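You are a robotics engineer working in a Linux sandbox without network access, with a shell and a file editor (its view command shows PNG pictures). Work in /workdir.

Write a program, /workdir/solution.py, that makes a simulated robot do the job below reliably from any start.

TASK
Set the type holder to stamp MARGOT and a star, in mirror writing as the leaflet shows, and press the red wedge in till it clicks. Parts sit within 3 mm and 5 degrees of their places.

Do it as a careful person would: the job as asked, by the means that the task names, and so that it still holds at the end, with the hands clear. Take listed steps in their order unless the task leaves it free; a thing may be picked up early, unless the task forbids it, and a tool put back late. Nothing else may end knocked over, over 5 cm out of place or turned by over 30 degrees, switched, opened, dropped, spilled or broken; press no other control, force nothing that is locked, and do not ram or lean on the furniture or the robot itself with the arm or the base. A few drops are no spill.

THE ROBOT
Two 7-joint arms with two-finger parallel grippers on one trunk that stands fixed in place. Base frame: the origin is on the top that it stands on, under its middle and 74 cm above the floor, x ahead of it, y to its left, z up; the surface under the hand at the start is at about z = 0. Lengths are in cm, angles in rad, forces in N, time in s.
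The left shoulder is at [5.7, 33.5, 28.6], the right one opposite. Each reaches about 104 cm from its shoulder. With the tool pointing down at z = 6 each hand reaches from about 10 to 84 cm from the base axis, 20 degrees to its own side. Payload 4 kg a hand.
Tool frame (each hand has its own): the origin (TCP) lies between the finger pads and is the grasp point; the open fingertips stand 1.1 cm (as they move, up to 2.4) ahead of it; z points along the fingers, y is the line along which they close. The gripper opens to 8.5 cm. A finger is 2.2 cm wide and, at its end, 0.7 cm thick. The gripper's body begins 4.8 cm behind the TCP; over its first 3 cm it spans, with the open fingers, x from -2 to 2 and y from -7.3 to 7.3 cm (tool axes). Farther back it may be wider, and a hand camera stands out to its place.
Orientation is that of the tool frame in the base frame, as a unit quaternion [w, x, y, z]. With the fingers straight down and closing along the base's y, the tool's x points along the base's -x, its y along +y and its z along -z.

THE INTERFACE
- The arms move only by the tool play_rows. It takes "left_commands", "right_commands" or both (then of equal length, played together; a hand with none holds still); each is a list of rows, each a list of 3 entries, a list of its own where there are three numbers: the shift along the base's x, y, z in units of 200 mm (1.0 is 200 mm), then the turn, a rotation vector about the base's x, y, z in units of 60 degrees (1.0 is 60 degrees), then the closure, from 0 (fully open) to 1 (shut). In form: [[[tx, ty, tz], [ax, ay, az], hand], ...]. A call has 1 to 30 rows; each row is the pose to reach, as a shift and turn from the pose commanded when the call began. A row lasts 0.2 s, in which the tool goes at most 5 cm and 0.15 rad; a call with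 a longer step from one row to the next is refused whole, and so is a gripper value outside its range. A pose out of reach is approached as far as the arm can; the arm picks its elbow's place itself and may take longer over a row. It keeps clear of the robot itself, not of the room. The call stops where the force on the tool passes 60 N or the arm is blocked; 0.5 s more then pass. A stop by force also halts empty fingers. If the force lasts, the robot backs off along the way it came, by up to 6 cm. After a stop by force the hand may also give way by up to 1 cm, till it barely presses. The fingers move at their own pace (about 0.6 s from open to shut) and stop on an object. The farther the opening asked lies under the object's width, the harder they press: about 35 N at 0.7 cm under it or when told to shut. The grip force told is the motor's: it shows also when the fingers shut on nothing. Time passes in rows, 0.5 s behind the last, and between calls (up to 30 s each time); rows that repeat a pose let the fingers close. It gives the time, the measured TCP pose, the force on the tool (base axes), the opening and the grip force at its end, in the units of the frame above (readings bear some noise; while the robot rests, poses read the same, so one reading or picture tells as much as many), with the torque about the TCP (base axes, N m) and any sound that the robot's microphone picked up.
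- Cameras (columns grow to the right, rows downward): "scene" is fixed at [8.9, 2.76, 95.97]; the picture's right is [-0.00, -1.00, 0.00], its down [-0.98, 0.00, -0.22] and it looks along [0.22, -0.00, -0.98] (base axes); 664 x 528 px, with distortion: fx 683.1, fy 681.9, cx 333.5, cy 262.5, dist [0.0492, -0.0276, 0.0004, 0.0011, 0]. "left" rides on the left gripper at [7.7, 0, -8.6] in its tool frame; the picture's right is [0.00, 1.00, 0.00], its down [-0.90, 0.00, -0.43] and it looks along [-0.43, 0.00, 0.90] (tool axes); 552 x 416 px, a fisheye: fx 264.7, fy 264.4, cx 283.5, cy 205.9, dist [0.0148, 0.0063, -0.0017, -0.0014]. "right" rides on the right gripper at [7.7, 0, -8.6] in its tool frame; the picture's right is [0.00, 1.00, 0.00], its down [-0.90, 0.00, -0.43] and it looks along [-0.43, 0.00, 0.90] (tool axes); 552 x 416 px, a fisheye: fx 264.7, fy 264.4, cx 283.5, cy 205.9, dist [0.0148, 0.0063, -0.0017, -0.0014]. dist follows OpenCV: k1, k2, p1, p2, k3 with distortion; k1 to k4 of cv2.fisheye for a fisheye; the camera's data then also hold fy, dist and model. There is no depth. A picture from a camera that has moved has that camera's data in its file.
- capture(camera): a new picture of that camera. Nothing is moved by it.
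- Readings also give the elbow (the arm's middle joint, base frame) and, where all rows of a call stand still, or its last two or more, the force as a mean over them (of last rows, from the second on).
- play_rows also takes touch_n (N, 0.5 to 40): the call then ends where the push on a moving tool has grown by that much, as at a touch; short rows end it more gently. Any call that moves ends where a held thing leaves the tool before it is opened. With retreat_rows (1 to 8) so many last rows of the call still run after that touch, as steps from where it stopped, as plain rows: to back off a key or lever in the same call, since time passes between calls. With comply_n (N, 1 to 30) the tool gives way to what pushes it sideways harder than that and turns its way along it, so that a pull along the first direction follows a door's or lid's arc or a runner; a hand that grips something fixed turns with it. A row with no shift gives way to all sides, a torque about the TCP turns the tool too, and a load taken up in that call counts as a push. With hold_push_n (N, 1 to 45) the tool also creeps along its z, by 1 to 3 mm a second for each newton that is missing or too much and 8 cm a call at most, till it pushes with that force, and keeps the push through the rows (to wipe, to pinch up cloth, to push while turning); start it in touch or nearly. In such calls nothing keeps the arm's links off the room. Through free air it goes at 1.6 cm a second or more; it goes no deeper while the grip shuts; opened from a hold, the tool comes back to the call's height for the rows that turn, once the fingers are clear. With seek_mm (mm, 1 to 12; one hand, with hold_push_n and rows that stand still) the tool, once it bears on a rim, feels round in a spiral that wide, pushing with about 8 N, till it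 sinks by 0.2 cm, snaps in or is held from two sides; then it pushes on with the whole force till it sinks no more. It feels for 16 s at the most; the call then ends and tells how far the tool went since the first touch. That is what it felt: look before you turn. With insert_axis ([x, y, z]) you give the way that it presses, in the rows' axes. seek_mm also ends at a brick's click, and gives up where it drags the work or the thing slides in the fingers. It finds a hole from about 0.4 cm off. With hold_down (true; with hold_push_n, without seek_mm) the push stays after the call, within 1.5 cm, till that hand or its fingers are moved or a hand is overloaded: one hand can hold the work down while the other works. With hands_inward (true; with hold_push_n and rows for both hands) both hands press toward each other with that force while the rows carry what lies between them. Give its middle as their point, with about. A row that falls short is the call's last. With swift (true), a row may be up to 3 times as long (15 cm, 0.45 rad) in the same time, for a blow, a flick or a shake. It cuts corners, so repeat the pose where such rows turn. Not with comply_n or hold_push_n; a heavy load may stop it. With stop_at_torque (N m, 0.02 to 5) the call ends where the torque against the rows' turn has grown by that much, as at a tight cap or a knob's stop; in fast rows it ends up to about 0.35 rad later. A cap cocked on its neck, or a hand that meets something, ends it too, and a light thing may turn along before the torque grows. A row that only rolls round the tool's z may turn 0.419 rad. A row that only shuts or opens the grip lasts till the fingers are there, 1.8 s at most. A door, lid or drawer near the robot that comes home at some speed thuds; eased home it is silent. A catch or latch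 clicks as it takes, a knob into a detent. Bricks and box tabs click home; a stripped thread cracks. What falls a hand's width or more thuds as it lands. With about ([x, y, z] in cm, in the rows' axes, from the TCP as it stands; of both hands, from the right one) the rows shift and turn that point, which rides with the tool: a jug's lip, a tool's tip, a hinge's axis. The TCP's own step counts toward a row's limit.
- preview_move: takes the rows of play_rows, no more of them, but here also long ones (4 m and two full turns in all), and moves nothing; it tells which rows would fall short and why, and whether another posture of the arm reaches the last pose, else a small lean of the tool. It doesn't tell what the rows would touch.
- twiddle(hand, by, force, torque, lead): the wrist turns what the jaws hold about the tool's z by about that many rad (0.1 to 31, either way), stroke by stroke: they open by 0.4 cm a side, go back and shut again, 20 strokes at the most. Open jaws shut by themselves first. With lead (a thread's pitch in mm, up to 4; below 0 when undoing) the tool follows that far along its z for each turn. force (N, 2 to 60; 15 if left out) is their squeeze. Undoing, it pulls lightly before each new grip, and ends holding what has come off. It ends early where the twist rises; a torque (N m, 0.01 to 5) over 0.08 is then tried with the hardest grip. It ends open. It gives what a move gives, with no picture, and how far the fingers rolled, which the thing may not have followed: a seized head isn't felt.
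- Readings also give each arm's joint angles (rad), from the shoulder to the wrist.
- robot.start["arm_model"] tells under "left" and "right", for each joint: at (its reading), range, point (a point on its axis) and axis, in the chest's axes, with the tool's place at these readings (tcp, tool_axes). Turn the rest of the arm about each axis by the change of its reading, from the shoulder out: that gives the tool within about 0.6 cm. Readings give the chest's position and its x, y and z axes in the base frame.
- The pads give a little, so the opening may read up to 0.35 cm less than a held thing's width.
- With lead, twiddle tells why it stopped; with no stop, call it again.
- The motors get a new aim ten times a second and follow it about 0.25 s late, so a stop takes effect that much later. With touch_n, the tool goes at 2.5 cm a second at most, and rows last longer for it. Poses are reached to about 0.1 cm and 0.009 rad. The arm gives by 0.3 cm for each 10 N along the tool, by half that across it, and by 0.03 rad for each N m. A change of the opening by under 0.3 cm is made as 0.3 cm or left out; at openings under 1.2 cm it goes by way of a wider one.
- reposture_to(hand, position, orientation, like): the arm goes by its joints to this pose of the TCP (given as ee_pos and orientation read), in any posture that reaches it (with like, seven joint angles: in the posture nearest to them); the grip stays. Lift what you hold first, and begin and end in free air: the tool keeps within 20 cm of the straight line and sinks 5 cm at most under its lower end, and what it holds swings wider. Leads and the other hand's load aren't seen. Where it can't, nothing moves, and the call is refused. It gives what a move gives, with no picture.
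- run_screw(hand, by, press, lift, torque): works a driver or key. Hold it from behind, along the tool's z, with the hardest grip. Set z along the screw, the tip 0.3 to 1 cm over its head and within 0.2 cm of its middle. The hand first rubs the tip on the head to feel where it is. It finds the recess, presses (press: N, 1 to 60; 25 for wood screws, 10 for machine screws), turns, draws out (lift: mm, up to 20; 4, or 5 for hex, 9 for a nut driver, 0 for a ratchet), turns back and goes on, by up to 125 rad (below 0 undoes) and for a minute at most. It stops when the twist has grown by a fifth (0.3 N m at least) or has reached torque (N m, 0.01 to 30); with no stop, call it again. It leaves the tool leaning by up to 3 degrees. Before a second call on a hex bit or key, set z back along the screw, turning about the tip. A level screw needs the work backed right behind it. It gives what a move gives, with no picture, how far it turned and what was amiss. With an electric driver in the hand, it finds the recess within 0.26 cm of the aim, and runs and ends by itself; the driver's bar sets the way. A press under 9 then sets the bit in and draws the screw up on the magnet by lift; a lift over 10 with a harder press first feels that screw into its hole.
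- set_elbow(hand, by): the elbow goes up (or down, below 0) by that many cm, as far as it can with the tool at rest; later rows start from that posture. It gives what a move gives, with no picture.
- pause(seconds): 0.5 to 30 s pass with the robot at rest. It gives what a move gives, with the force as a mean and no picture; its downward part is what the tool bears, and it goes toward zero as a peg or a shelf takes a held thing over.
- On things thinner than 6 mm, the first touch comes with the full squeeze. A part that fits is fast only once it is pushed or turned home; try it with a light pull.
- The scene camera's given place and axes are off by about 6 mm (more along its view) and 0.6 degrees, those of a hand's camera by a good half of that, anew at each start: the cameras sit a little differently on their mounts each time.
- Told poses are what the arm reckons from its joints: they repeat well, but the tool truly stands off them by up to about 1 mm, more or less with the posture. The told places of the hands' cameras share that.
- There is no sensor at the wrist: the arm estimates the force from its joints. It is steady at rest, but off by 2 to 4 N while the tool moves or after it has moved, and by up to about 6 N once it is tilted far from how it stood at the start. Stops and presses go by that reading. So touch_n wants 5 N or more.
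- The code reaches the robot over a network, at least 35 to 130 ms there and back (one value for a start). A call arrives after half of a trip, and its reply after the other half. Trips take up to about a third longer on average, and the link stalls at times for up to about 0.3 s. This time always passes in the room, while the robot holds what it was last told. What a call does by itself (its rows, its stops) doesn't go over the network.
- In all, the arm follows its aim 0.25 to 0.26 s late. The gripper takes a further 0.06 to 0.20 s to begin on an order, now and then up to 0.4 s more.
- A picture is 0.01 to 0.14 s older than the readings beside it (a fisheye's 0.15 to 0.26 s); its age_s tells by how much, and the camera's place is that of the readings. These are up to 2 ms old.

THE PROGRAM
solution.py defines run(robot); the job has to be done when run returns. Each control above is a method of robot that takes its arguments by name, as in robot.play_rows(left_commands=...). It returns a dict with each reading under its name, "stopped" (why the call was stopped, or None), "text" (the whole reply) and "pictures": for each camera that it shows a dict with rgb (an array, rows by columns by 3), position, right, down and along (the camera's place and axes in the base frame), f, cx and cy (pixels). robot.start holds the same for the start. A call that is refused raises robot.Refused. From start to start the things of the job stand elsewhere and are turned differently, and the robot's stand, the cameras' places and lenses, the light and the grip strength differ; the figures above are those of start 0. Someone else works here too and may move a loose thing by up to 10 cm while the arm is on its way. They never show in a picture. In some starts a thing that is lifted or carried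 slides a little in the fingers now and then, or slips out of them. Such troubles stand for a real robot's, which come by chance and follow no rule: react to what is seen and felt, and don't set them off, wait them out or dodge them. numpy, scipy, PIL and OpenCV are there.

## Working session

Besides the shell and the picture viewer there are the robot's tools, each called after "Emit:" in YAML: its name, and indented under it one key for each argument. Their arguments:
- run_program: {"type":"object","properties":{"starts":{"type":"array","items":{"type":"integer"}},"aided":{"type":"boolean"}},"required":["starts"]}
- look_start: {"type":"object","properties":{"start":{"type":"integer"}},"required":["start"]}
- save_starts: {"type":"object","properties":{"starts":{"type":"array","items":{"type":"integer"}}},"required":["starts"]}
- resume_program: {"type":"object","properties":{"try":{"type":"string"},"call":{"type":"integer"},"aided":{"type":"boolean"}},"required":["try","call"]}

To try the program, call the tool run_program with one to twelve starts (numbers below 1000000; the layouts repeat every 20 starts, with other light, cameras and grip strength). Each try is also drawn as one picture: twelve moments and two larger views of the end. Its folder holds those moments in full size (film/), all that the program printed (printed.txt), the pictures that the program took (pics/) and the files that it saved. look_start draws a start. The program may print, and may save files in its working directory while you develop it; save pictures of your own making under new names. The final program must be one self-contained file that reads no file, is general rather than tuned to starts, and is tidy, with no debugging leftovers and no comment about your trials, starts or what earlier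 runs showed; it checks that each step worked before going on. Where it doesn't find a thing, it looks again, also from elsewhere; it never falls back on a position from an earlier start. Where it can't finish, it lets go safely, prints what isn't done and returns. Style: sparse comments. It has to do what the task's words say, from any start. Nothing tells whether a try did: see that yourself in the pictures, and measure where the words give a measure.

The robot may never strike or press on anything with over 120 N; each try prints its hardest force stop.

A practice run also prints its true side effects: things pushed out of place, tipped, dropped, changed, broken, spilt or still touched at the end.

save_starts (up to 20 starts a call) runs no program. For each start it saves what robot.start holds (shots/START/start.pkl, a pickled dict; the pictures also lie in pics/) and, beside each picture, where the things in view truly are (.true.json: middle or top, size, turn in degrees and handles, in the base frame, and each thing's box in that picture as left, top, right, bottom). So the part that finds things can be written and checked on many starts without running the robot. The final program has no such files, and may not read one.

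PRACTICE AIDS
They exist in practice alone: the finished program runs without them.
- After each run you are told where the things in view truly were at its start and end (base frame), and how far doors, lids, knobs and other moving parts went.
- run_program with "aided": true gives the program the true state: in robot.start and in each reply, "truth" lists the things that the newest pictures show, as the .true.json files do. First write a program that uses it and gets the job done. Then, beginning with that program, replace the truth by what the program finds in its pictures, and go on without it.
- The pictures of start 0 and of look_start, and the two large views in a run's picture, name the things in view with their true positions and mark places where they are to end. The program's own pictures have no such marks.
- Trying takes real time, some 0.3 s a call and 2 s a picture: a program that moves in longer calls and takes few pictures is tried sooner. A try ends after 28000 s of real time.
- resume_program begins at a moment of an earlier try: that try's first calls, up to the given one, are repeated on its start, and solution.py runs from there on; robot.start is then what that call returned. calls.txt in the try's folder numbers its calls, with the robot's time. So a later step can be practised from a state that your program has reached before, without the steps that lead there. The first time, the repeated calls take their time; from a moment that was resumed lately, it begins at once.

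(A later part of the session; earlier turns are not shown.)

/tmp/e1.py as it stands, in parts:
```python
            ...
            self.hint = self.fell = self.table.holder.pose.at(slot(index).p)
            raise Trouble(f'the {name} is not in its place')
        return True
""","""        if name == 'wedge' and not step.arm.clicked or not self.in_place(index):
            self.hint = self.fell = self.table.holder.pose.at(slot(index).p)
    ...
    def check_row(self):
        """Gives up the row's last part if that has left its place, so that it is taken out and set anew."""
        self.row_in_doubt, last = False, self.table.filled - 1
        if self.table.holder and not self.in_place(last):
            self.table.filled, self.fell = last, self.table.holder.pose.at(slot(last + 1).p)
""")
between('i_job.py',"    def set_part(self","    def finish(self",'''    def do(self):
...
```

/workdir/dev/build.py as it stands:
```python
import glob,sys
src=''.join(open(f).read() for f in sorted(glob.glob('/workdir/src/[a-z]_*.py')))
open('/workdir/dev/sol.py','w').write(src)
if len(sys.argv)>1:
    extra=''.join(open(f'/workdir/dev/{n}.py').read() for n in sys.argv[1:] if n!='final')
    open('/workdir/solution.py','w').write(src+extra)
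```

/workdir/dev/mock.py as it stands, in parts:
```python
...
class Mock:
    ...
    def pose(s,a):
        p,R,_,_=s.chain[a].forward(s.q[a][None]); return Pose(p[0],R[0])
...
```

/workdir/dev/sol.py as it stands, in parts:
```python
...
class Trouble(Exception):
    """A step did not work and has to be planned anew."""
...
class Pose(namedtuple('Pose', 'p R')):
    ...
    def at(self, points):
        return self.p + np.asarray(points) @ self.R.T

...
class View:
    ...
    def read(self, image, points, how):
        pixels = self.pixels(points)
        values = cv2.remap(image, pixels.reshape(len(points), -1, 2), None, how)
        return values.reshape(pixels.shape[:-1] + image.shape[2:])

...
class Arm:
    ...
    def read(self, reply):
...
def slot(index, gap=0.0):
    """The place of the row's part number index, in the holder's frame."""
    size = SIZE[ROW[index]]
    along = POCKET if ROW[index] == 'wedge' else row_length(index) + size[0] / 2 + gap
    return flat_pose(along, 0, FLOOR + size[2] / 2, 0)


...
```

```bash
cd /tmp && python3 - <<'E'
s=open('/tmp/e1.py').read()
a='''            raise Trouble(f'the {name} is not in its place')
        return True
""","""        if name'''
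assert a in s
s=s.replace(a,a.replace('""","""','""",\'\'\''))
b='''self.table.holder.pose.at(slot(last + 1).p)
""")'''
assert b in s
s=s.replace(b,"self.table.holder.pose.at(slot(last + 1).p)\n''')")
open('/tmp/e1.py','w').write(s)
E
diff -r /tmp/src_022 /workdir/src && python3 /tmp/e1.py && cd /workdir/dev && python3 build.py && cat ../src/i_job.py
```

```text
GRIP_HEIGHT, CARRY_HEIGHT, APPROACH = 3.72, 8.1, 5.5
LANDING_GAP, PROUD, JAW_PLAY, SQUEEZE, NARROW = 0.7, 0.15, 1.2, 0.8, 0.6
NUDGES = [(0, 0), (0, 0), (0, 0.04), (0, -0.04), (0.3, 0.08), (0.3, -0.08)]
WEDGE_NUDGES = [(0, 0), (0, 0), (0.17, 0), (-0.17, 0), (0, 0.12), (0, -0.12)]

# The hand's pose in the base frame and in the part's. The part goes to one of the rests, or with none to the holder.
Step = namedtuple('Step', 'arm grasp grip rests')
Load = namedtuple('Load', 'thing grip')


def width_across(name, pose, hand):
    return float(np.abs(hand.R[:, 1] @ pose.R) @ SIZE[name])


def backed_off(hand):
    return hand.shifted(-APPROACH * hand.R[:, 2])


def carried(hand):
    return hand.shifted((CARRY_HEIGHT - GRIP_HEIGHT) * Z - hand.R[:, 2] * [4, 4, 0])


def setting_grasps(name, pose):
    """Grasps from above that leave the face toward the handle standing a little out of the fingers."""
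    width, _, height = SIZE[name]
    ahead = 0 if name == 'wedge' else 1.1 + PROUD - width / 2
    for flip, heading in product((0, np.pi)[:1 + (name in REVERSIBLE)], (0, np.pi)):
        grip = Pose(np.array([ahead, 0, GRIP_HEIGHT - height / 2]), hand_axes(heading))
        yield pose @ flat_pose(0, 0, 0, flip) @ grip, grip


def grasp_on_table(name, pose, way, tilt=0, ahead=0.0):
    """The hand looks along way, is tilted by so many degrees and has its fingertips ahead of the part's middle."""
    height, R = extent(name, pose.R)[2], hand_axes(bearing(way), np.radians(tilt))
    tip = pose.p + ahead * way + (max(height - 1.35, 0.25 + 1.1 * abs(R[2, 0])) - height / 2) * Z
    return Pose(tip - fingertip(2) * R[:, 2], R)


def tipping_grasps(name, pose):
    """Grasps for a quarter turn about the fingers' closing line that stands a lying part up, and that turn."""
    ways = [-pose.R[:, 2]] if abs(pose.R[2, 2]) < 0.5 else level_axes(pose)
    for (sign, tilt), way in product(((1, -30), (1, -18), (-1, 60)), ways):
        ahead = -sign * max(0.45, 1.25 - np.abs(way @ pose.R) @ SIZE[name] / 2)
        yield grasp_on_table(name, pose, sign * way, tilt, ahead), turn(np.pi / 2 * np.cross(Z, way))


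def shifting_grasps(name, pose):
    """Grasps for moving a part as it rests: square to its sides if there is room, else from any side."""
    ways = level_axes(pose)
    options = [(way, tilt, 0) for tilt in (0, 15, -15, 30, -30, 45) for way in ways]
    options += [(turn(yaw * Z) @ way, 0, ahead) for yaw in (0, 0.26, -0.26, 0.52, -0.52, 0.78)
                for ahead in (0.7, -0.7, 0) for way in ways]
    return [(grasp_on_table(name, pose, *option), np.eye(3)) for option in options]


class Job:
    def __init__(self, robot):
        self.robot, self.room = robot, Room()
        self.arms = [Arm(robot, side) for side in ('left', 'right')]
        self.planner, self.table = Planner(self.room), Table(self.room)
        self.arm, self.hint, self.fell = self.arms[0], None, None
        self.failed, self.row_in_doubt = [], False

    def partner(self, arm):
        return self.arms[arm is self.arms[0]]

    def arms_in_turn(self):
        return self.arm, self.partner(self.arm)

    def other_body(self, arm):
        """The other arm as it will stand while this one works."""
        other = self.partner(arm)
        return other.body() if other.parked else other.chain.body(other.parking, 3.4)

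    # Looking

    def view_of(self, picture, camera):
        return View(picture, camera, np.vstack([arm.body() for arm in self.arms] + [MAST[:-1]]))

    def look(self, arm):
        return self.view_of(self.robot.capture(camera=arm.side)['pictures'][arm.side], arm.camera)

    def get_bearings(self):
        pictures = self.robot.start['pictures']
        views = [self.view_of(pictures[arm.side], arm.camera) for arm in self.arms]
        for view in views + [self.view_of(pictures['scene'], Camera(pictures['scene']))]:
            self.room.add(view)
        self.room.find_walls()
        self.room.find_leaflets()
        for view in views:
            self.table.take_in(view, holder=True)
        for arm in self.arms:
            with suppress(Blocked):
                self.travel(arm, Visit([arm.aim.raised_to(34)], arm.opening, []))
            arm.jaws(3.4)
            arm.parking = self.parking_posture(arm)
        if self.table.holder and self.table.holder.pose.at(CHANNEL / 2 * X)[1] < -14:
            self.arm = self.arms[1]

    def go_above(self, spot, height, headings=None, arms=None):
        """Brings a hand's camera above a spot; returns the arm that got there, if any."""
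        for arm in arms or self.arms_in_turn():
            for heading in headings or arm.heading + np.pi / 4 * np.array([0, 1, -1, 2, -2, 4]):
                R = hand_axes(heading)
                visit = Visit([Pose(np.array([*spot[:2], height]) - R @ [7.7, 0, -8.6], R)], 3.4, self.table.boxes(1))
                if self.try_to_go(arm, visit):
                    return arm
        return None

    def look_from(self, spot, height, headings=None, arms=None):
        arm = self.go_above(spot, height, headings, arms)
        if arm:
            view = self.look(arm)
            self.room.add(view)
            self.room.find_leaflets()
            self.table.take_in(view, holder=True)
        return arm

    def follow_hint(self, done):
        """Looks where something was last seen or dropped."""
        spot, self.hint = self.hint, None
        if spot is not None and not done():
            self.look_from(spot, 27)
        if spot is not None and not done():
            self.look_from(spot + 9 * unit((Planner.HUB - spot) * [1, 1, 0]), 32)

    def search(self, done):
        """Follows the hint, then looks wherever the table is least well seen, until done()."""
        table, grid = self.table, self.room.grid
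        self.follow_hint(done)
        wanted = (grid[..., 0] > 1) & (grid[..., 0] < 58) & (grid[..., 1] > self.room.right + 7) & (grid[..., 1] < 38)
        wanted &= self.room.gaps > 1
        for height in (34, 25):
            spots = [np.array(spot) for spot in product((11, 26, 42), (-46, -28, -10, 10, 26))]
            while spots and not done():
                unseen = grid[wanted & (table.seen < 200 / height)][:, :2]
                gains = [np.sum(np.linalg.norm(unseen - spot, axis=1) < height / 2) for spot in spots]
                if max(gains) < 20:
                    break
                self.look_from(spots.pop(int(np.argmax(gains))), height)
            if done():
                return
            table.seen *= 0.6
        table.doubted.clear()

    def locate(self, name):
        def found():
            return name not in self.table.missing()

        if not found():
            self.table.lost = name
            self.follow_hint(found)
            if not found() and self.fell is not None:
                self.pick_off_holder(name, self.fell)
            self.search(found)
        if not self.table.named(name):
            raise Trouble(f'the {name} is not to be found')
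        return self.table.named(name)[0]

    def lose_holder(self):
        self.table.holder, self.hint = None, self.table.holder.pose.at(CHANNEL / 2 * X)

    def locate_holder(self):
        if self.table.holder is None:
            self.search(lambda: self.table.holder)
        if self.table.holder is None:
            raise Trouble('the holder is not to be found')

    def calibrate(self, arm):
        """Two pictures of the same types from opposite sides show how the camera really sits."""
        middle = Planner.HUB + 4 * arm.outward * Y
        marks = sorted((thing.pose.p for thing in self.table.things if thing.name in TYPE_WIDTH),
                       key=lambda p: apart(p, middle))
        spot = np.clip(np.mean(marks[:3] or [middle], 0), middle - [5, 14, 0], middle + [5, 14, 0])
        self.look_from(spot, 27, arms=[arm])
        self.look_from(spot, 24, [arm.heading + np.pi + turned for turned in (0, 0.6, -0.6, 1.2, -1.2)], [arm])
        arm.calibrated = True

    def inspect(self, arm, thing):
        """Measures the thing from close by; forgets it if it isn't there."""
        expected, view = thing.pose, self.look(arm)
        shown = not thing.studied and thing in self.table.take_in(view)
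        if thing.readable:
            spread = on_level(0.1 if shown else 0.3, 0.06 * (thing.name != 'O'))
            pose, rating = fit(view, thing.pose, glyph_probe(thing.name), spread)
            pose, there = square_up(view, thing.name, pose), rating > 0.78
        else:
            pose, rating = fit_body(view, thing.name, thing.pose, 0.2, 0.08)
            there = is_block(view, thing.name, pose, rating + 1.8 * (thing.detail > 10))
        if not there or thing not in self.table.things:
            self.table.doubt(thing)
            self.hint = expected.p
            return False
        if thing.name == 'wedge':
            pose = best_end(view, pose, 0.33 * thing.studied)
            thing.studied |= abs(pose.R[2, 2]) > 0.9
        thing.pose, thing.detail = pose, view.detail(pose.p)
        return True

    def study(self, thing):
        """Finds out where a lying wedge has its foot, or a tumbled type its face."""
        arm = next(filter(None, (self.go_above(thing.pose.p, height) for height in (17, 21, 25))), None)
        if arm and not self.inspect(arm, thing):
            return
        if thing.name in TYPE_WIDTH:
            thing.pose = self.find_face(thing.name, thing.pose)
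        thing.studied = True

    def find_face(self, name, pose):
        """Looks at a tumbled type from around; if no side is its face, it stands on that."""
        first = bearing(level_axes(pose)[0]) + np.pi / 4
        for way in first + np.pi / 2 * np.array([0, 2, 1, 3]):
            headings = sorted((way + np.pi / 2, way - np.pi / 2), key=lambda h: -np.cos(h - self.arm.heading))
            arm = self.go_above(pose.p + 14 * turn(way * Z) @ X, 16, headings)
            found = arm and read_side(self.look(arm), name, pose)
            if found:
                return found
        return pose

    # Moving

    def postures(self, arm, visit, near=None):
        return self.planner.postures(arm, visit, self.other_body(arm), arm.q if near is None else near)

    def parking_visits(self, arm):
        for place in ((27, 37, 44), (30, 32, 46), (34, 27, 48), (36, 22, 56)):
            for heading in arm.heading + np.pi / 4 * np.array([0, 1, -1, 2, -2, 4]):
                yield Visit([Pose(np.array(place) * [1, arm.outward, 1.0], hand_axes(heading))], 3.4, [], aside=True)

    def parking_posture(self, arm):
        for visit in self.parking_visits(arm):
            q = self.planner.postures(arm, visit, self.partner(arm).chain.column, arm.q)
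            if len(q):
                return q[0]
        return arm.q

    def park(self, arm):
        for visit in self.parking_visits(arm):
            if len(self.planner.postures(arm, visit, self.partner(arm).body(), arm.q)):
                with suppress(Blocked):
                    self.travel(arm, visit)
                    break
        arm.parked = True

    def go(self, arm, visit):
        if not self.partner(arm).parked:
            self.park(self.partner(arm))
        self.arm, arm.parked = arm, False
        self.travel(arm, visit)

    def try_to_go(self, arm, visit):
        if len(self.postures(arm, visit)):
            with suppress(Blocked):
                self.go(arm, visit)
                return True
        return False

    def travel(self, arm, visit):
        stop = None
        for _ in range(4):
            legs = self.planner.route(arm, visit, self.table.boxes(0.4), self.partner(arm).body())
            if not arm.load:
                arm.set_jaws(visit.opening)
            legs[-1] += [visit.poses[0]] * 2
            for leg in legs:
                stop = arm.play(leg) if isinstance(leg, list) else arm.repose(leg)
                self.check_load(arm)
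                if stop:
                    if 'outside' in stop or 'force' in stop:
                        self.room.note_bump(arm.body())
                    break
            else:
                return
        raise Blocked(stop)

    def check_load(self, arm):
        if arm.load and not arm.holds:
            raise Trouble('the part has slipped')

    # Choosing how to take a part

    def taking(self, thing, grasp):
        opening = width_across(thing.name, thing.pose, grasp) + JAW_PLAY
        return Visit([backed_off(grasp), grasp, carried(grasp)], opening, self.table.boxes(0.1, thing))

    def setting(self, index, grip):
        """From a pose that shows one of the holder's ends, over the slot and down into it."""
        holder = self.table.holder.pose
        landing = slot(index, LANDING_GAP) @ grip
        sight = np.clip(landing.p[0], *((6.9, 13) if grip.R[0, 0] > 0 else (4.2, 10.3)))
        poses = [carried(landing).shifted((sight - landing.p[0]) * X), carried(landing), landing]
        return Visit([holder @ pose for pose in poses], SIZE[ROW[index]][1] + 0.9, [])

    def putting(self, load, rest):
        hand = rest @ load.grip
        opening = width_across(load.thing.name, rest, hand) + JAW_PLAY
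        return Visit([carried(hand), hand, backed_off(hand)], opening, self.table.boxes(0.3, load.thing))

    def has_failed(self, arm, grasp, direct):
        return any(step.arm is arm and (step.rests is None) == direct and np.sum(step.grasp.R * grasp.R) > 2.95
                   and apart(step.grasp.p, grasp.p) < 2 for step in self.failed)

    def direct_step(self, thing, index):
        """The easiest way for one hand to take the thing and set it."""
        options = []
        for arm, (grasp, grip) in product(self.arms, setting_grasps(thing.name, thing.pose)):
            taking = [] if self.has_failed(arm, grasp, True) else self.postures(arm, self.taking(thing, grasp))
            setting = self.postures(arm, self.setting(index, grip), taking[0]) if len(taking) else []
            if len(setting):
                strain = sum(self.planner.strain(arm, q[0], self.other_body(arm)) for q in (taking, setting))
                cost = effort(taking[0], arm.q) + effort(setting[0], taking[0]) + strain + 2.5 * (arm is not self.arm)
                options.append((cost, Step(arm, grasp, grip, None)))
        return min(options, key=lambda option: option[0])[1] if options else None

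    def table_step(self, thing, index, grasps):
        """A way to put the thing down anew so that the work on it can go on."""
        for arm, grasp, swing, posture in islice(self.usable_grasps(thing, grasps), 6):
            grip = thing.pose.inverse() @ grasp
            rests = (rest for rest in self.resting_places(arm, Load(thing, grip), swing, posture)
                     if self.can_go_on(thing, rest, index))
            first = next(rests, None)
            if first:
                return Step(arm, grasp, grip, chain([first], rests))
        return None

    def usable_grasps(self, thing, grasps):
        for (grasp, swing), arm in product(grasps(thing.name, thing.pose), self.arms_in_turn()):
< truncated lines 330-350 >
...in self.arms)
        thing.pose = before
        return fine

    def reaches_slot(self, thing, index):
        return any(len(self.postures(arm, self.setting(index, grip)))
                   for arm, (_, grip) in product(self.arms_in_turn(), setting_grasps(thing.name, thing.pose)))

    def choose(self, thing, index):
        while not self.reaches_slot(thing, index):
            if not self.room.allow_nearer():
                self.lose_holder()
                raise Trouble('the holder is out of reach')
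        step = self.direct_step(thing, index) if thing.upright else self.table_step(thing, index, tipping_grasps)
        step = step or self.table_step(thing, index, shifting_grasps)
        if step is None:
            self.failed.clear()
            self.room.allow_nearer()
            self.table.doubt(thing)
            self.hint = thing.pose.p
            raise Trouble(f'the {thing.name} is out of reach')
        return step

    # Handling

    def advance(self, index):
        """Does the next step toward setting the row's part; returns whether it has been set."""
        name = ROW[index]
        self.locate_holder()
        thing = self.locate(name)
        if name != 'spacer' and not thing.upright and not thing.studied:
            self.study(thing)
            return False
        step = self.choose(thing, index)
        if not step.arm.calibrated:
            self.calibrate(step.arm)
            return False
        try:
            if not self.take(thing, step):
                return False
            if step.rests:
                self.put_down(step.arm, step.rests)
                return False
            self.insert(step.arm, index)
        except Blocked:
            self.failed.append(step)
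            raise
        if name == 'wedge' and not step.arm.clicked or not self.in_place(index):
            self.hint = self.fell = self.table.holder.pose.at(slot(index).p)
            raise Trouble(f'the {name} is not home')
        return True

    def check_row(self):
        """Gives up the row's last part if that has left its place, so that it is taken out and set anew."""
        self.row_in_doubt, last = False, self.table.filled - 1
        if self.table.holder and not self.in_place(last):
            self.table.filled, self.fell = last, self.table.holder.pose.at(slot(last + 1).p)

    def take(self, thing, step):
        """Takes the thing up, unless a last look shows that the plan no longer suits."""
        arm, planned = step.arm, thing.pose
        self.go(arm, self.taking(thing, step.grasp))
        if not self.inspect(arm, thing):
            self.failed.append(step)
            return False
        flips = (0, np.pi) if thing.name in REVERSIBLE and thing.upright else (0,)
        change = min((thing.pose @ flat_pose(0, 0, 0, flip) @ planned.inverse() for flip in flips),
                     key=lambda pose: -np.trace(pose.R))
        grasp = change @ step.grasp
        moved = apart(thing.pose.p, planned.p)
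        if moved > 1.2 or np.trace(change.R) < 2.94:
            return False
        if not self.planner.keeps_clear(arm, self.taking(thing, grasp), self.other_body(arm)):
            if moved > 0.15:
                return False
            raise Blocked('there is no room for the grasp')
        thing.pose = grasp @ step.grip.inverse()
        self.grab(arm, thing, grasp)
        return True

    def grab(self, arm, thing, grasp):
        width = width_across(thing.name, thing.pose, grasp)
        along = grasp.R[:, 2]
        arm.move(grasp.shifted(-2.2 * along), 1.7)
        thing.mark = object()
        if arm.feel(grasp, 0.45, 9):
            arm.move(backed_off(grasp), 2)
            raise Blocked('the fingers met something')
        square = np.abs(grasp.R[:, 1] @ thing.pose.R).max() > 0.99
        arm.jaws(width - SQUEEZE if square else NARROW)
        if not arm.holds or square and abs(arm.opening - width) > 0.13:
            found = arm.opening
            arm.jaws(width + JAW_PLAY)
            arm.move(backed_off(grasp), 2)
            thing.studied = False
            raise Trouble(f'the jaws found {found:.2f} cm instead of {width:.2f}')
        held = grasp.inverse() @ thing.pose
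        if thing.name == 'wedge' and thing.upright:
            seen = arm.pose.inverse().at(fit_gripped(self.look(arm), thing.pose, arm.pose))
            held = held.shifted(np.clip(seen - held.p, -0.3, 0.3) * X)
        arm.load = Load(thing, held.inverse())
        self.table.forget(thing)
        arm.move(carried(grasp), 1.5)
        self.check_load(arm)

    def let_go(self, arm, opening, away):
        arm.jaws(opening)
        arm.load = None
        arm.move(away, 2, rest=2)

    def put_down(self, arm, rests):
        thing, grip = arm.load
        rest = next((rest for rest in islice(rests, 12) if self.try_to_go(arm, self.putting(arm.load, rest))), None)
        if rest is None:
            raise Blocked(f'there is no place for the {thing.name}')
        hand = rest @ grip
        arm.move(hand.shifted(1.1 * Z), 1.2)
        if arm.feel(hand.shifted(-0.1 * Z), 0.25):
            arm.move(arm.aim.shifted(0.08 * Z))
        self.check_load(arm)
        self.let_go(arm, arm.opening + JAW_PLAY, backed_off(arm.aim))
        thing.pose, thing.detail, thing.studied = rest, 5.0, False
        self.table.things.append(thing)

    def track_holder(self, view, least):
        """Measures the holder anew, elsewhere if it rates under least; returns whether it is about where it was."""
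        before = self.table.holder.pose
        pose, rating, _ = fit_holder(view, before, 0.25)
        if rating < least:
            found = find_holder(view, self.room)
            if found is None:
                self.lose_holder()
                self.locate_holder()
                return False
            pose = found.pose
        self.table.holder.pose = pose
        return max(apart(pose.at(u * X), before.at(u * X)) for u in (0, CHANNEL)) < 0.8

    def measure_held(self, arm, view, name, grip):
        """The held part in the tool frame, and how that shifts for each cm that it has slid out."""
        held, top = grip.inverse(), SIZE[name][2] / 2 * Z
        held = held.shifted(fingers_middle(view, arm.pose, arm.opening) * Y)
        if name not in TYPE_WIDTH:
            return held, np.zeros(3)
        pose = arm.pose @ held
        for spread in ([0.2, 0.03, 0.2, 0, 0.03, 0], [0.04, 0.02, 0.05, 0, 0.02, 0]):
            pose, rating = fit(view, pose, glyph_probe(name), spread, arm.pose.R, rounds=5)
        if rating < 0.7:
            raise Trouble(f'the {name} sits askew in the fingers')
        eye, face = arm.pose.inverse().at([view.eye.p, pose.at(top)])
        ray = (face - eye) / (face - eye)[2]
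        return held.shifted(((face + ray * (held.at(top) - face)[2]) - held.at(top)) * X), ray * X

    def lower_into(self, arm, landing, clear, play):
        """Lowers the held part; returns how far above the landing it touched down.

        The hand is first brought to within play, along and across, at the height clear above the landing.
        """
        above, offset = landing.shifted(clear * Z), np.zeros(3)
        for _ in range(3):
            arm.move(landing.raised_to(max(arm.aim.p[2], above.p[2] + 1.2)).shifted(offset), 1.5)
            arm.play(glide(arm.aim, above.shifted(offset + 0.9 * Z), 0.8) +
                     glide(above.shifted(offset + 0.9 * Z), above.shifted(offset), 0.3))
            error = (arm.pose.p - above.p) @ landing.R[:, :2]
            if np.all(np.abs(error) < play):
                break
            offset = offset - 0.8 * landing.R[:, :2] @ (error * (np.abs(error) > 0.5 * np.array(play)))
        self.check_load(arm)
        arm.feel(landing.shifted(offset - 0.7 * Z), 0.2)
        self.check_load(arm)
        return arm.pose.p[2] - landing.p[2]

    def insert(self, arm, index):
        name, grip = ROW[index], arm.load.grip
        nudges = list(WEDGE_NUDGES if name == 'wedge' else NUDGES)
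        steady = True
        for _ in range(9):
            self.go(arm, self.setting(index, grip))
            view = self.look(arm)
            steady = self.track_holder(view, 3.2 if steady else 2.0)
            if not steady:
                continue
            held, slip = self.measure_held(arm, view, name, grip)
            place = self.table.holder.pose @ slot(index, LANDING_GAP)
            landing = place.shifted(place.R @ [*nudges.pop(0), 0]) @ held.inverse()
            arm.heard.clear()
            if name == 'wedge':
                if self.lower_into(arm, landing, 2.45, (0.06, 0.04)) < 1.8 and self.press(arm, landing):
                    break
            else:
                high = self.lower_into(arm, landing, 1.75, (0.3, 0.025))
                if high < 0.8:
                    self.close_up(arm, index, held.shifted(slip * max(high, 0)))
                    break
            # A part that rises right beside the row drags its neighbour along.
            arm.move(arm.aim.shifted(place.R @ [0.3, 0, 0.3]), 0.15)
            arm.move(arm.aim.raised_to(CARRY_HEIGHT), 1.5)
            if not nudges:
                self.row_in_doubt = index > 0
                raise Blocked(f'the {name} does not go into the holder')
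        else:
            raise Trouble('the holder does not stay put')
        self.let_go(arm, SIZE[name][1] + 0.9, arm.aim.raised_to(9.5))
        if name == 'wedge' and not arm.clicked:
            self.press_from_above(arm)

    def close_up(self, arm, index, held):
        """Slides the held part along the channel up to the row; the last one takes out the row's slack."""
        holder = self.table.holder.pose
        home = holder @ slot(index, -0.15 if ROW[index + 1] == 'wedge' else -0.03) @ held.inverse()
        start = arm.aim.shifted(0.12 * Z)
        way = ((home.p - arm.pose.p) @ holder.R[:, 0]) * holder.R[:, 0]
        arm.play([start] + glide(start, start.shifted(way), 0.2))

    def press(self, arm, home):
        """Pushes the wedge harder step by step until it clicks, then eases off; returns whether it is in the pocket."""
        def under(depth):
            return Pose(arm.aim.p * [1, 1, 0] + (arm.pose.p[2] - depth) * Z, arm.aim.R)

        for depth in (0.9, 1.1, 1.4, 1.7, 2.0):
            arm.play(glide(arm.aim, under(depth), 0.25), give=2.5)
            sunk = arm.pose.p[2] < home.p[2] + 0.45
            if arm.clicked or arm.push > 35 or not sunk:
                break
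        arm.move(under(0.15), 0.3)
        return arm.clicked or sunk

    def press_from_above(self, arm):
        """A weak grip slides along the wedge before that clicks; the shut fingertips on its top do not."""
        top = self.table.holder.pose.at([POCKET + 0.45, 0, FLOOR + SIZE['wedge'][2]])
        home = Pose(top + fingertip(NARROW) * Z, arm.aim.R)
        arm.jaws(NARROW)
        arm.move(home.shifted(2 * Z), 1.2)
        if arm.feel(home.shifted(-0.6 * Z), 0.2):
            self.press(arm, home)
        arm.move(arm.aim.raised_to(9.5), 2)
        arm.jaws(3.4)

    def in_place(self, index):
        """Whether the part shows in its slot, from where the hand is or else from above."""
        holder = self.table.holder
        for height in (None, 18, 23):
            arm = self.go_above(holder.pose.at(slot(index).p), height) if height else self.arm
            if arm:
                view = self.look(arm)
                pose, rating, _ = fit_holder(view, holder.pose, 0.1)
                if rating > 3.5:
                    holder.pose = pose
                if stands_at(view, ROW[index], holder.pose @ slot(index)):
                    return True
        return False

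    def pick_off_holder(self, name, spot):
        """Pinches along the holder, just over its rim and its row, for a part that fell near; lays it on the table."""
        holder, end = self.table.holder.pose, row_length(self.table.filled)
        near = holder.inverse().at(spot)
        if abs(near[1]) > 9 or abs(near[0] - CHANNEL / 2) > 17:
            return
        places = [(x, 0, RIM + 0.1) for x in np.arange(end + 1.55 if end else 0, CHANNEL + 1, 1.3)]
        places += [(x, 0, FLOOR + 2.65) for x in np.arange(0, end + 0.8 if end else 0, 1.3)]
        for place in sorted(places, key=lambda place: abs(place[0] - near[0])):
            arm = self.pinch(holder, place)
            if arm and arm.holds:
                bottom = arm.aim.p - (fingertip(2) + 0.25) * Z
                thing = Thing(name, Pose(bottom + SIZE[name][2] / 2 * Z, holder.R))
                arm.load = Load(thing, thing.pose.inverse() @ arm.aim)
                arm.move(carried(arm.aim), 1.0)
                self.check_load(arm)
                return self.free_hand()

    def pinch(self, holder, place):
        for arm in self.arms_in_turn():
            for heading in sorted((0, np.pi), key=lambda h: -np.cos(bearing(holder.R[:, 0]) + h - arm.heading)):
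                grasp = holder @ Pose(place + fingertip(2) * Z, hand_axes(heading))
                visit = Visit([grasp.shifted(2.5 * Z), grasp, carried(grasp)], 6.5, self.table.boxes(0, holder=False))
                if self.try_to_go(arm, visit) and not arm.feel(grasp, 0.5, 9):
                    arm.jaws(NARROW)
                    if not arm.holds:
                        arm.jaws(visit.opening)
                    return arm
        return None

    def free_hand(self):
        arm = self.arm
        if arm.load and arm.holds:
            self.put_down(arm, chain(self.resting_places(arm, arm.load, np.eye(3), arm.q), [arm.load.thing.pose]))
        elif arm.load:
            arm.load, self.hint, self.fell = None, arm.pose.p, arm.pose.p
            arm.jaws(3.4)
            arm.move(arm.aim.raised_to(CARRY_HEIGHT))

    def do(self):
        self.get_bearings()
        self.search(lambda: not self.table.missing())
        steps, troubles = Counter(), Counter()
        while self.table.filled < len(ROW):
            index = self.table.filled
            steps[index] += 1
            if steps[index] > 60 or troubles[index] > 14:
                raise Trouble(f'the {ROW[index]} could not be set')
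            try:
                self.free_hand()
                if self.row_in_doubt:
                    self.check_row()
                elif self.advance(index):
                    self.table.count_in()
                    self.fell = None
            except Trouble as error:
                print(f'{ROW[index]}: {error}')
                troubles[index] += 1

    def finish(self):
        with suppress(Trouble, self.robot.Refused):
            self.free_hand()
        with suppress(Trouble, self.robot.Refused):
            self.park(self.arm)


def run(robot):
    job = Job(robot)
    try:
        job.do()
        print('The row is set and the wedge has clicked.')
    except (Trouble, robot.Refused) as error:
        print(f'Not set: {", ".join(ROW[job.table.filled:])} ({error}).')
    job.finish()
```

```bash
cd /workdir; cat src/a_base.py src/b_body.py src/g_move.py; sed -n 328,352p src/i_job.py
```

```text
"""Set a type holder for "MARGOT" and a star, in mirror writing, and lock the row with the red wedge.

Lengths are in cm and angles in rad. A pose is a Pose(p, R) in the base frame.
"""
from collections import Counter, namedtuple
from contextlib import suppress
from itertools import chain, islice, product

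import cv2
import numpy as np
from scipy import ndimage
from scipy.spatial.transform import Rotation

# The leaflet's order, from the handle on.
ROW = ['spacer', 'star', 'T', 'O', 'G', 'R', 'A', 'M', 'spacer', 'wedge']
TYPE_WIDTH = dict(star=2.2, T=1.4, O=2.0, G=1.8, R=1.6, A=1.9, M=2.3, K=1.6, L=1.3)
SIZE = {name: np.array([width, 2.2, 2.5]) for name, width in TYPE_WIDTH.items()}
SIZE.update(spacer=np.array([1.2, 2.2, 2.2]), wedge=np.array([1.4, 2.8, 2.2]))
REVERSIBLE = ('spacer', 'O', 'wedge')
RELIEF = 0.13

# The holder's frame lies on the table under the channel's handle end; x runs along the channel.
CHANNEL, POCKET, END_WALL, HALF_WIDTH = 17.2, 16.5, 0.8, 2.1
FLOOR, RIM = 0.8, 2.0

X, Y, Z = np.eye(3)
RNG = np.random.default_rng(0)


class Trouble(Exception):
    """A step did not work and has to be planned anew."""


class Blocked(Trouble):
    """The arm can't do a step in the way that was chosen."""


class Pose(namedtuple('Pose', 'p R')):
    def __matmul__(self, other):
        return Pose(self.p + self.R @ other.p, self.R @ other.R)

    def inverse(self):
        return Pose(-self.R.T @ self.p, self.R.T)

    def at(self, points):
        return self.p + np.asarray(points) @ self.R.T

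    def shifted(self, by):
        return Pose(self.p + by, self.R)

    def raised_to(self, z):
        return self.shifted(max(z - self.p[2], 0) * Z)


def turn(vector):
    return Rotation.from_rotvec(vector).as_matrix()


def turn_between(start, end):
    return Rotation.from_matrix(end @ np.swapaxes(start, -1, -2)).as_rotvec()


def unit(v):
    return v / np.maximum(np.linalg.norm(v, axis=-1, keepdims=True), 1e-9)


def bearing(v):
    return np.arctan2(v[1], v[0])


def flat_pose(x, y, z, yaw):
    return Pose(np.array([x, y, z], float), turn(yaw * Z))


def hand_axes(heading, tilt=0.0):
    """Fingers down, the camera looking toward heading; a positive tilt lifts the camera."""
    return turn(heading * Z) @ turn(tilt * Y) @ np.diag([-1.0, 1.0, -1.0])


def fingertip(opening):
    """How far the fingertips stand ahead of the TCP."""
    return np.sqrt(5.7 ** 2 - (opening / 2 - 0.6) ** 2) - 3.32


def extent(name, R):
    return np.abs(R) @ SIZE[name]


STROKE = 8.55


def hand_balls(opening):
    """The gripper as balls (x, y, z, radius) in the tool frame."""
    y, z = opening / 2, fingertip(opening)
    finger = [(x, y + 0.35, z - 0.38, 0.38) for x in (-0.75, 0, 0.75)]
    finger += [(x, y + 0.4, z - 1.4, 0.55) for x in (-0.6, 0.6)]
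    finger += [(x, y + 0.65, z - 2.7, 0.8) for x in (-0.5, 0.5)]
    finger += [(x, 0.5 * y + 1.0, z - 5.4, 1.3) for x in (-0.9, 0.9)]
    finger += [(0, y + 1.6, z - 4.5, 1.6), (0, 0.6 * y + 3.7, 0.6 * z - 5.2, 1.6), (0, 0.3 * y + 4.9, -5.5, 1.5),
               (0, 5.8, -7.0, 1.7), (0, 3.4, -8.0, 2.4), (5, 2.2, -17, 3.0)]
    middle = [(0, 0, -8, 3.2), (0, 0, -11.5, 4.0), (8.2, 0, -9.7, 2.2), (5.5, 0, -12, 2.0), (0, 0, -16, 4.5)]
    return np.array(finger + [(a, -b, c, r) for a, b, c, r in finger] + middle)


class Chain:
    """An arm's kinematics, for many postures at once."""
    LINKS = [(1, 3, 0.4, 6.0), (1, 3, 0.6, 6.0), (1, 3, 0.8, 6.0), (1, 3, 1.0, 7.5), (3, 5, 0.25, 5.5),
             (3, 5, 0.5, 5.0), (3, 5, 0.75, 5.0), (3, 5, 1.0, 6.0), (5, 6, 0.35, 5.0), (5, 6, 0.65, 4.5)]

    def __init__(self, start, side):
        model = start['arm_model'][side]
        chest = Pose(np.array(start['chest position']), np.array(start['chest axes']).T)
        self.zero = np.array(model['at'])
        self.low, self.high = np.array(model['range']).T
        self.points = chest.at(model['point'])
        self.axes = unit(np.array(model['axis']) @ chest.R.T)
        self.cross = np.cross(np.eye(3), self.axes[:, None])
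        self.tool = chest @ Pose(np.array(model['tcp']), np.array(model['tool_axes']).T)
        self.column = np.array([[*self.points[1, :2], z, min(4.9 + z / 10, 6.5)] for z in (3, 8, 14, 21, 28.5)])

    def forward(self, q):
        angle = (q - self.zero)[:, :, None, None]
        turns = np.eye(3) + np.sin(angle) * self.cross + (1 - np.cos(angle)) * (self.cross @ self.cross)
        R, shift, joints, axes = np.tile(np.eye(3), (len(q), 1, 1)), 0, [], []
        for i, point in enumerate(self.points):
            joints.append(R @ point + shift)
            axes.append(R @ self.axes[i])
            R = R @ turns[:, i]
            shift = joints[-1] - R @ point
        return R @ self.tool.p + shift, R @ self.tool.R, np.stack(joints, 1), np.stack(axes, 1)

    def toward(self, q, pose, steps, damping=1e-6):
        """Least joint motion to the pose, which is also how the controller follows rows."""
        for _ in range(steps):
            p, R, joints, axes = self.forward(q)
            J = np.concatenate([np.cross(axes, p[:, None] - joints) / 100, axes], 2)
            error = np.concatenate([(pose.p - p) / 100, turn_between(R, pose.R)], 1)
            dq = (J @ np.linalg.solve(J.transpose(0, 2, 1) @ J + damping * np.eye(6), error[..., None]))[..., 0]
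            q = q + dq / np.maximum(np.abs(dq).max(1, keepdims=True) / 0.6, 1)
        return q, np.linalg.norm(error, axis=1)

    def postures(self, pose, near):
        seeds = RNG.uniform([-2.6, 0.2, -2.6, 0.8, -1.5, 0.6, -3], [2.6, 1.4, 2.6, 2.3, 1.5, 1.9, 3], (60, 7))
        seeds[:24] = near + np.linspace(0, 1, 24)[:, None] * RNG.normal(0, 0.8, (24, 7))
        q, error = self.toward(seeds, pose, 22, 1e-4)
        q = (q + np.pi) % (2 * np.pi) - np.pi
        return q[(error < 1e-3) & self.comfortable(q)]

    def comfortable(self, q):
        within = np.all((q > self.low + 0.05) & (q < self.high - 0.05), -1)
        return within & (q[..., 3] > 0.45) & (np.abs(q[..., 5]) > 0.25)

    def balls(self, q, hand):
        p, R, joints, _ = self.forward(q)
        links = np.stack([joints[:, a] * (1 - s) + joints[:, b] * s for a, b, s, _ in self.LINKS], 1)
        centres = np.concatenate([links, p[:, None] + hand[:, :3] @ R.transpose(0, 2, 1)], 1)
        return centres, np.r_[[link[3] for link in self.LINKS], hand[:, 3]]

    def body(self, q, opening):
        centres, radii = self.balls(q[None], hand_balls(opening))
        return np.vstack([np.c_[centres[0], radii], self.column])


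def glide(start, goal, step=4.5, long_way=False, via=None):
    """Rows from start to goal; the roll about the tool's z may go the long way round."""
    swing = np.cross(start.R[:, 2], goal.R[:, 2])
    swing = unit(swing) * np.arctan2(np.linalg.norm(swing), start.R[:, 2] @ goal.R[:, 2])
    roll = bearing((turn(swing) @ start.R).T @ goal.R[:, 0])
    roll -= long_way * np.copysign(2 * np.pi, roll)
    via = (start.p + goal.p) / 2 if via is None else via
    length = 2 * max(np.linalg.norm(via - start.p), np.linalg.norm(goal.p - via))
    count = int(np.ceil(max(length / step, np.hypot(np.linalg.norm(swing), roll) / 0.14, 1)))
    return [Pose((1 - s) ** 2 * start.p + 2 * s * (1 - s) * via + s * s * goal.p,
                 turn(s * swing) @ start.R @ turn(s * roll * Z)) for s in np.arange(1, count + 1) / count]


def through(poses, step=4.5):
    return [row for a, b in zip(poses, poses[1:]) for row in glide(a, b, step)]


class Arm:
    def __init__(self, robot, side):
        self.robot, self.side = robot, side
        self.chain = Chain(robot.start, side)
        self.camera = Camera(robot.start['pictures'][side])
        self.outward = np.sign(self.chain.points[1, 1])
        self.closure, self.load, self.heard, self.refused = 0.0, None, [], []
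        self.parking, self.parked, self.calibrated = None, False, False
        self.read(robot.start)
        self.aim = self.pose

    def read(self, reply):
        w, x, y, z = reply[self.side + '_orientation']
        self.pose = Pose(np.array(reply[self.side + '_ee_pos']), Rotation.from_quat([x, y, z, w]).as_matrix())
        self.q = np.array(reply[self.side + '_joint angles'])
        self.opening, self.squeeze = reply[self.side + '_opening'], reply[self.side + '_finger_force']
        self.push = reply[self.side + '_ft_force'][2]
        if reply.get('heard'):
            self.heard.append(str(reply['heard']))

    @property
    def heading(self):
        return bearing(np.cross(self.pose.R[:, 1], Z))

    @property
    def holds(self):
        return self.opening > STROKE * (1 - self.closure) + 0.4 and self.squeeze > 8

    @property
    def clicked(self):
        return 'snap' in ' '.join(self.heard).split('pop')[-1]

    def body(self):
        return self.chain.body(self.q, self.opening)

    def play(self, poses, give=0.8, **options):
        """Runs the rows; returns why they ended early, or None."""
        for first in range(0, len(poses), 30):
            some = poses[first:first + 30]
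            rows = [[((pose.p - self.aim.p) / 20).tolist(), (turn_between(self.aim.R, pose.R) * 3 / np.pi).tolist(),
                     self.closure] for pose in some]
            reply = self.robot.play_rows(**{self.side + '_commands': rows}, **options)
            self.read(reply)
            self.aim = some[-1]
            short = 'out of reach' in reply['text'] or np.linalg.norm(self.pose.p - self.aim.p) > give
            if reply['stopped'] or short:
                self.aim = self.pose
                return reply['stopped'] or 'a row fell short'
        return None

    def move(self, goal, step=4.5, rest=0, give=0.8):
        stop = self.play(glide(self.aim, goal, step) + [goal] * rest, give)
        if stop:
            raise Blocked(stop)

    def feel(self, goal, step, force=7):
        """Moves toward goal until it touches something; returns whether it did."""
        stop = self.play(glide(self.aim, goal, step), touch_n=force)
        if stop and 'force' not in stop:
            raise Blocked(stop)
        return bool(stop)

    def repose(self, q):
        p, R, _, _ = self.chain.forward(q[None])
        x, y, z, w = Rotation.from_matrix(R[0]).as_quat().tolist()
        try:
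            reply = self.robot.reposture_to(hand=self.side, position=p[0].tolist(), orientation=[w, x, y, z],
                                            like=q.tolist())
        except self.robot.Refused as refusal:
            self.refused.append(np.r_[self.q, q])
            return str(refusal)
        self.read(reply)
        self.aim = self.pose
        return reply['stopped'] or (None if np.abs(self.q - q).max() < 0.15 else 'another posture was taken')

    def set_jaws(self, opening):
        self.closure = float(np.clip(1 - opening / STROKE, 0, 1))

    def jaws(self, opening, give=0.8):
        self.set_jaws(opening)
        self.play([self.aim], give)


# A pose to arrive at and those to follow from there, with the jaws' opening and the boxes to miss on them.
# aside: the elbow has to stay on its own side.
Visit = namedtuple('Visit', 'poses opening boxes aside', defaults=[False])


class Planner:
    """Finds ways on which an arm keeps off the room, the rest of the robot and the things on the table."""
    HUB = np.array([30.0, 0, 0])

    def __init__(self, room):
        self.room = room

    def gaps(self, arm, q, opening, boxes, other, load=None):
        hand = hand_balls(opening)
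        if load is not None:
            hand = np.vstack([hand, [*load.grip.inverse().p, 1.7]])
        centres, radii = arm.chain.balls(q, hand)
        links = len(Chain.LINKS)
        floor = np.where(np.arange(len(radii)) < links, 6, 0.1)
        gaps = np.minimum(self.room.clearances(centres).min(0), centres[..., 2] - floor)
        for balls, margin, first in ((MAST, 0.6, 0), (other, 2.0, 0), (arm.chain.column, 0.3, 2)):
            square = (centres ** 2).sum(-1)[..., None] - 2 * centres @ balls[:, :3].T + (balls[:, :3] ** 2).sum(-1)
            nearest = (np.sqrt(np.abs(square)) - balls[:, 3]).min(-1) - margin
            gaps[:, first:] = np.minimum(gaps, nearest)[:, first:]
        upper_arm = np.linalg.norm(centres[:, links:, None] - centres[:, None, :4], axis=-1).min(-1) - 6.5
        gaps[:, links:] = np.minimum(gaps[:, links:], upper_arm)
        low = centres[..., 2] - radii < 7
        for pose, size in boxes:
            gaps[low] = np.minimum(gaps[low], box_gaps(pose, size, centres[low]))
        return gaps - radii

    def follow(self, arm, q, rows, scene, excuse=0.0):
        """Where postures q end after the rows, and whether they get there unharmed."""
        track, fine = [q], np.ones(len(q), bool)
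        for pose in rows:
            q, error = arm.chain.toward(q, pose, 3)
            fine &= (error < 2e-3) & (np.abs(q - track[-1]).max(1) < 0.4)
            fine &= arm.chain.comfortable(q) | ~arm.chain.comfortable(track[0]) & (len(track) < 4)
            if not fine.any():
                return q, fine
            track.append(q)
        track = np.stack(track, 1)[fine]
        track = np.concatenate([track, (track[:, 1:] + track[:, :-1]) / 2], 1)
        clear = self.gaps(arm, track.reshape(-1, 7), *scene) >= excuse
        fine[fine] = clear.reshape(len(track), -1).all(1)
        return q, fine

    def serves(self, arm, q, visit, other):
        q, fine = self.follow(arm, q, through(visit.poses, 1.5), (visit.opening, visit.boxes, other))
        return fine & (arm.chain.forward(q)[2][:, 3, 1] * arm.outward > 31) if visit.aside else fine

    def keeps_clear(self, arm, visit, other):
        """Whether the visit has room from where the arm has come to stand; its links may use up their margin."""
        track = [arm.q[None]]
        for pose in through([arm.aim] + visit.poses, 0.8):
            track.append(arm.chain.toward(track[-1], pose, 3)[0])
        gaps = self.gaps(arm, np.vstack(track), visit.opening, visit.boxes, other).min(0)
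        return gaps[:len(Chain.LINKS)].min() > -1.2 and gaps[len(Chain.LINKS):].min() > -0.08

    def postures(self, arm, visit, other, near):
        """Postures from which the visit works, the nearest first."""
        if np.linalg.norm(visit.poses[0].at(-31 * Z) - arm.chain.points[1]) > 73:
            return np.zeros((0, 7))
        q = arm.chain.postures(visit.poses[0], near)
        if len(q):
            q = q[self.gaps(arm, q, visit.opening, visit.boxes, other).min(1) >= 0]
        if len(q):
            q = q[self.serves(arm, q, visit, other)]
        return q[np.argsort(effort(q, near))]

    def strain(self, arm, q, other):
        """Grows as the arm's links come near anything."""
        return max(4 - self.gaps(arm, q[None], 3.4, [], other)[0, :len(Chain.LINKS)].min(), 0) / 2

    def route(self, arm, visit, boxes, other):
        """Legs to the visit: lists of rows, or postures to take by the joints."""
        scene = (arm.opening if arm.load else visit.opening, boxes, other, arm.load)
        excuse = np.minimum(self.gaps(arm, arm.q[None], *scene) - 0.1, 0)
        start, goal = arm.aim, visit.poses[0]
        ways = []
        for height, long_way, hub in product((0, 13, 22, 34), (False, True), (False, True)):
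            a, b = start.raised_to(height), goal.raised_to(height)
            across = glide(a, b, long_way=long_way, via=self.HUB + (a.p + b.p) / 2 * Z if hub else None)
            ways.append(corner(start, a) + across + corner(b, goal))
        for rows in sorted(ways, key=len):
            q, fine = self.follow(arm, arm.q[None], rows, scene, excuse)
            if fine[0] and self.serves(arm, q, visit, other)[0]:
                return [rows]
        for height in (15, 26, 11, 36, 0):
            legs = self.route_by_joints(arm, visit, height, scene, excuse)
            if legs:
                return legs
        raise Blocked('there is no free way')

    def route_by_joints(self, arm, visit, height, scene, excuse):
        goal, other = visit.poses[0], scene[2]
        up, down = corner(arm.aim, arm.aim.raised_to(height)), corner(goal.raised_to(height), goal)
        start, fine = self.follow(arm, arm.q[None], up, scene, excuse)
        if not fine[0]:
            start, up = arm.q[None], []
        ends = self.postures(arm, Visit([goal.raised_to(height)] + visit.poses, *visit[1:]), other, start[0])
        if not len(ends):
            return None
        room_left = np.minimum(self.gaps(arm, ends, *scene)[:, :len(Chain.LINKS)].min(1), 4)
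        ends = ends[np.argsort(effort(ends, start[0]) - 0.15 * room_left)][:8]
        for end in ends:
            if self.swings(arm, start[0], end, scene, excuse):
                return [up, end, down]
        stops = self.detour(arm, start[0], ends[:4], scene, excuse)
        return stops and [up, *stops, down]

    def detour(self, arm, start, ends, scene, excuse):
        """Postures that lead from start to one of the ends by way of one or two stops."""
        stops = []
        for _ in range(10):
            place = RNG.uniform([20, -20, 20], [42, 20, 45]) + 12 * arm.outward * Y
            stops += list(arm.chain.postures(Pose(place, hand_axes(RNG.uniform(0, 2 * np.pi))), start)[::6])
        between = np.linspace(start, ends[0], 60) + RNG.normal(0, 0.3, (60, 7))
        stops += list(between[arm.chain.comfortable(between)])
        firsts = [stop for stop in stops if self.swings(arm, start, stop, scene, excuse)]
        lasts = [(stop, ends[effort(ends, stop).argmin()]) for stop in stops]
        lasts = [last for last in lasts if firsts and self.swings(arm, *last, scene, 0)]
        ways = [[first] * (first is not stop) + [stop, end] for first, (stop, end) in product(firsts, lasts)]
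        ways.sort(key=lambda way: effort(np.array(way), [start] + way[:-1]).sum() + len(way))
        return next((way for way in ways[:150] if len(way) == 2 or self.swings(arm, *way[:2], scene, 0)), None)

    def swings(self, arm, start, end, scene, excuse):
        """Whether the straight way in joint angles is free, and one that reposture_to will take."""
        if any(np.abs(np.r_[start, end] - pair).max() < 0.3 for pair in arm.refused):
            return False
        q = np.linspace(start, end, int(np.abs(end - start).max() / 0.05) + 2)
        p = arm.chain.forward(q)[0]
        if np.linalg.norm(p - np.linspace(p[0], p[-1], len(p)), axis=1).max() > 16 or \
                p[:, 2].min() < min(p[0, 2], p[-1, 2]) - 3.5:
            return False
        return bool(np.all(self.gaps(arm, q, *scene) >= excuse))


def corner(start, end):
    return [start] + glide(start, end) + [end] if np.linalg.norm(end.p - start.p) > 0.01 else []


def effort(q, start):
    change = np.abs(q - start)
    return change.max(-1) + 0.2 * change.sum(-1)
    def usable_grasps(self, thing, grasps):
        for (grasp, swing), arm in product(grasps(thing.name, thing.pose), self.arms_in_turn()):
            taking = [] if self.has_failed(arm, grasp, False) else self.postures(arm, self.taking(thing, grasp))
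            if len(taking):
                yield arm, grasp, swing, taking[0]

    def resting_places(self, arm, load, swing, near):
        thing = load.thing
        spots, turned = self.table.free_spots(thing), swing @ thing.pose.R
        for spot, yaw in product(spots[np.r_[:min(len(spots), 3), 3:len(spots):5]], (0, 0.8, -0.8, 1.6, -1.6, 3.1)):
            rest = Pose(spot + extent(thing.name, turned)[2] / 2 * Z, turn(yaw * Z) @ turned)
            if len(self.postures(arm, self.putting(load, rest), near)):
                yield rest

    def can_go_on(self, thing, rest, index):
        if apart(rest.p, thing.pose.p) < 5 and np.sum(rest.R * thing.pose.R) > 2.9:
            return False
        before, thing.pose = thing.pose, rest
        if thing.upright:
            fine = self.direct_step(thing, index) is not None
        else:
            grasp, _ = next(tipping_grasps(thing.name, rest))
            fine = any(len(self.postures(arm, self.taking(thing, grasp))) for arm in self.arms)
        thing.pose = before
        return fine
```

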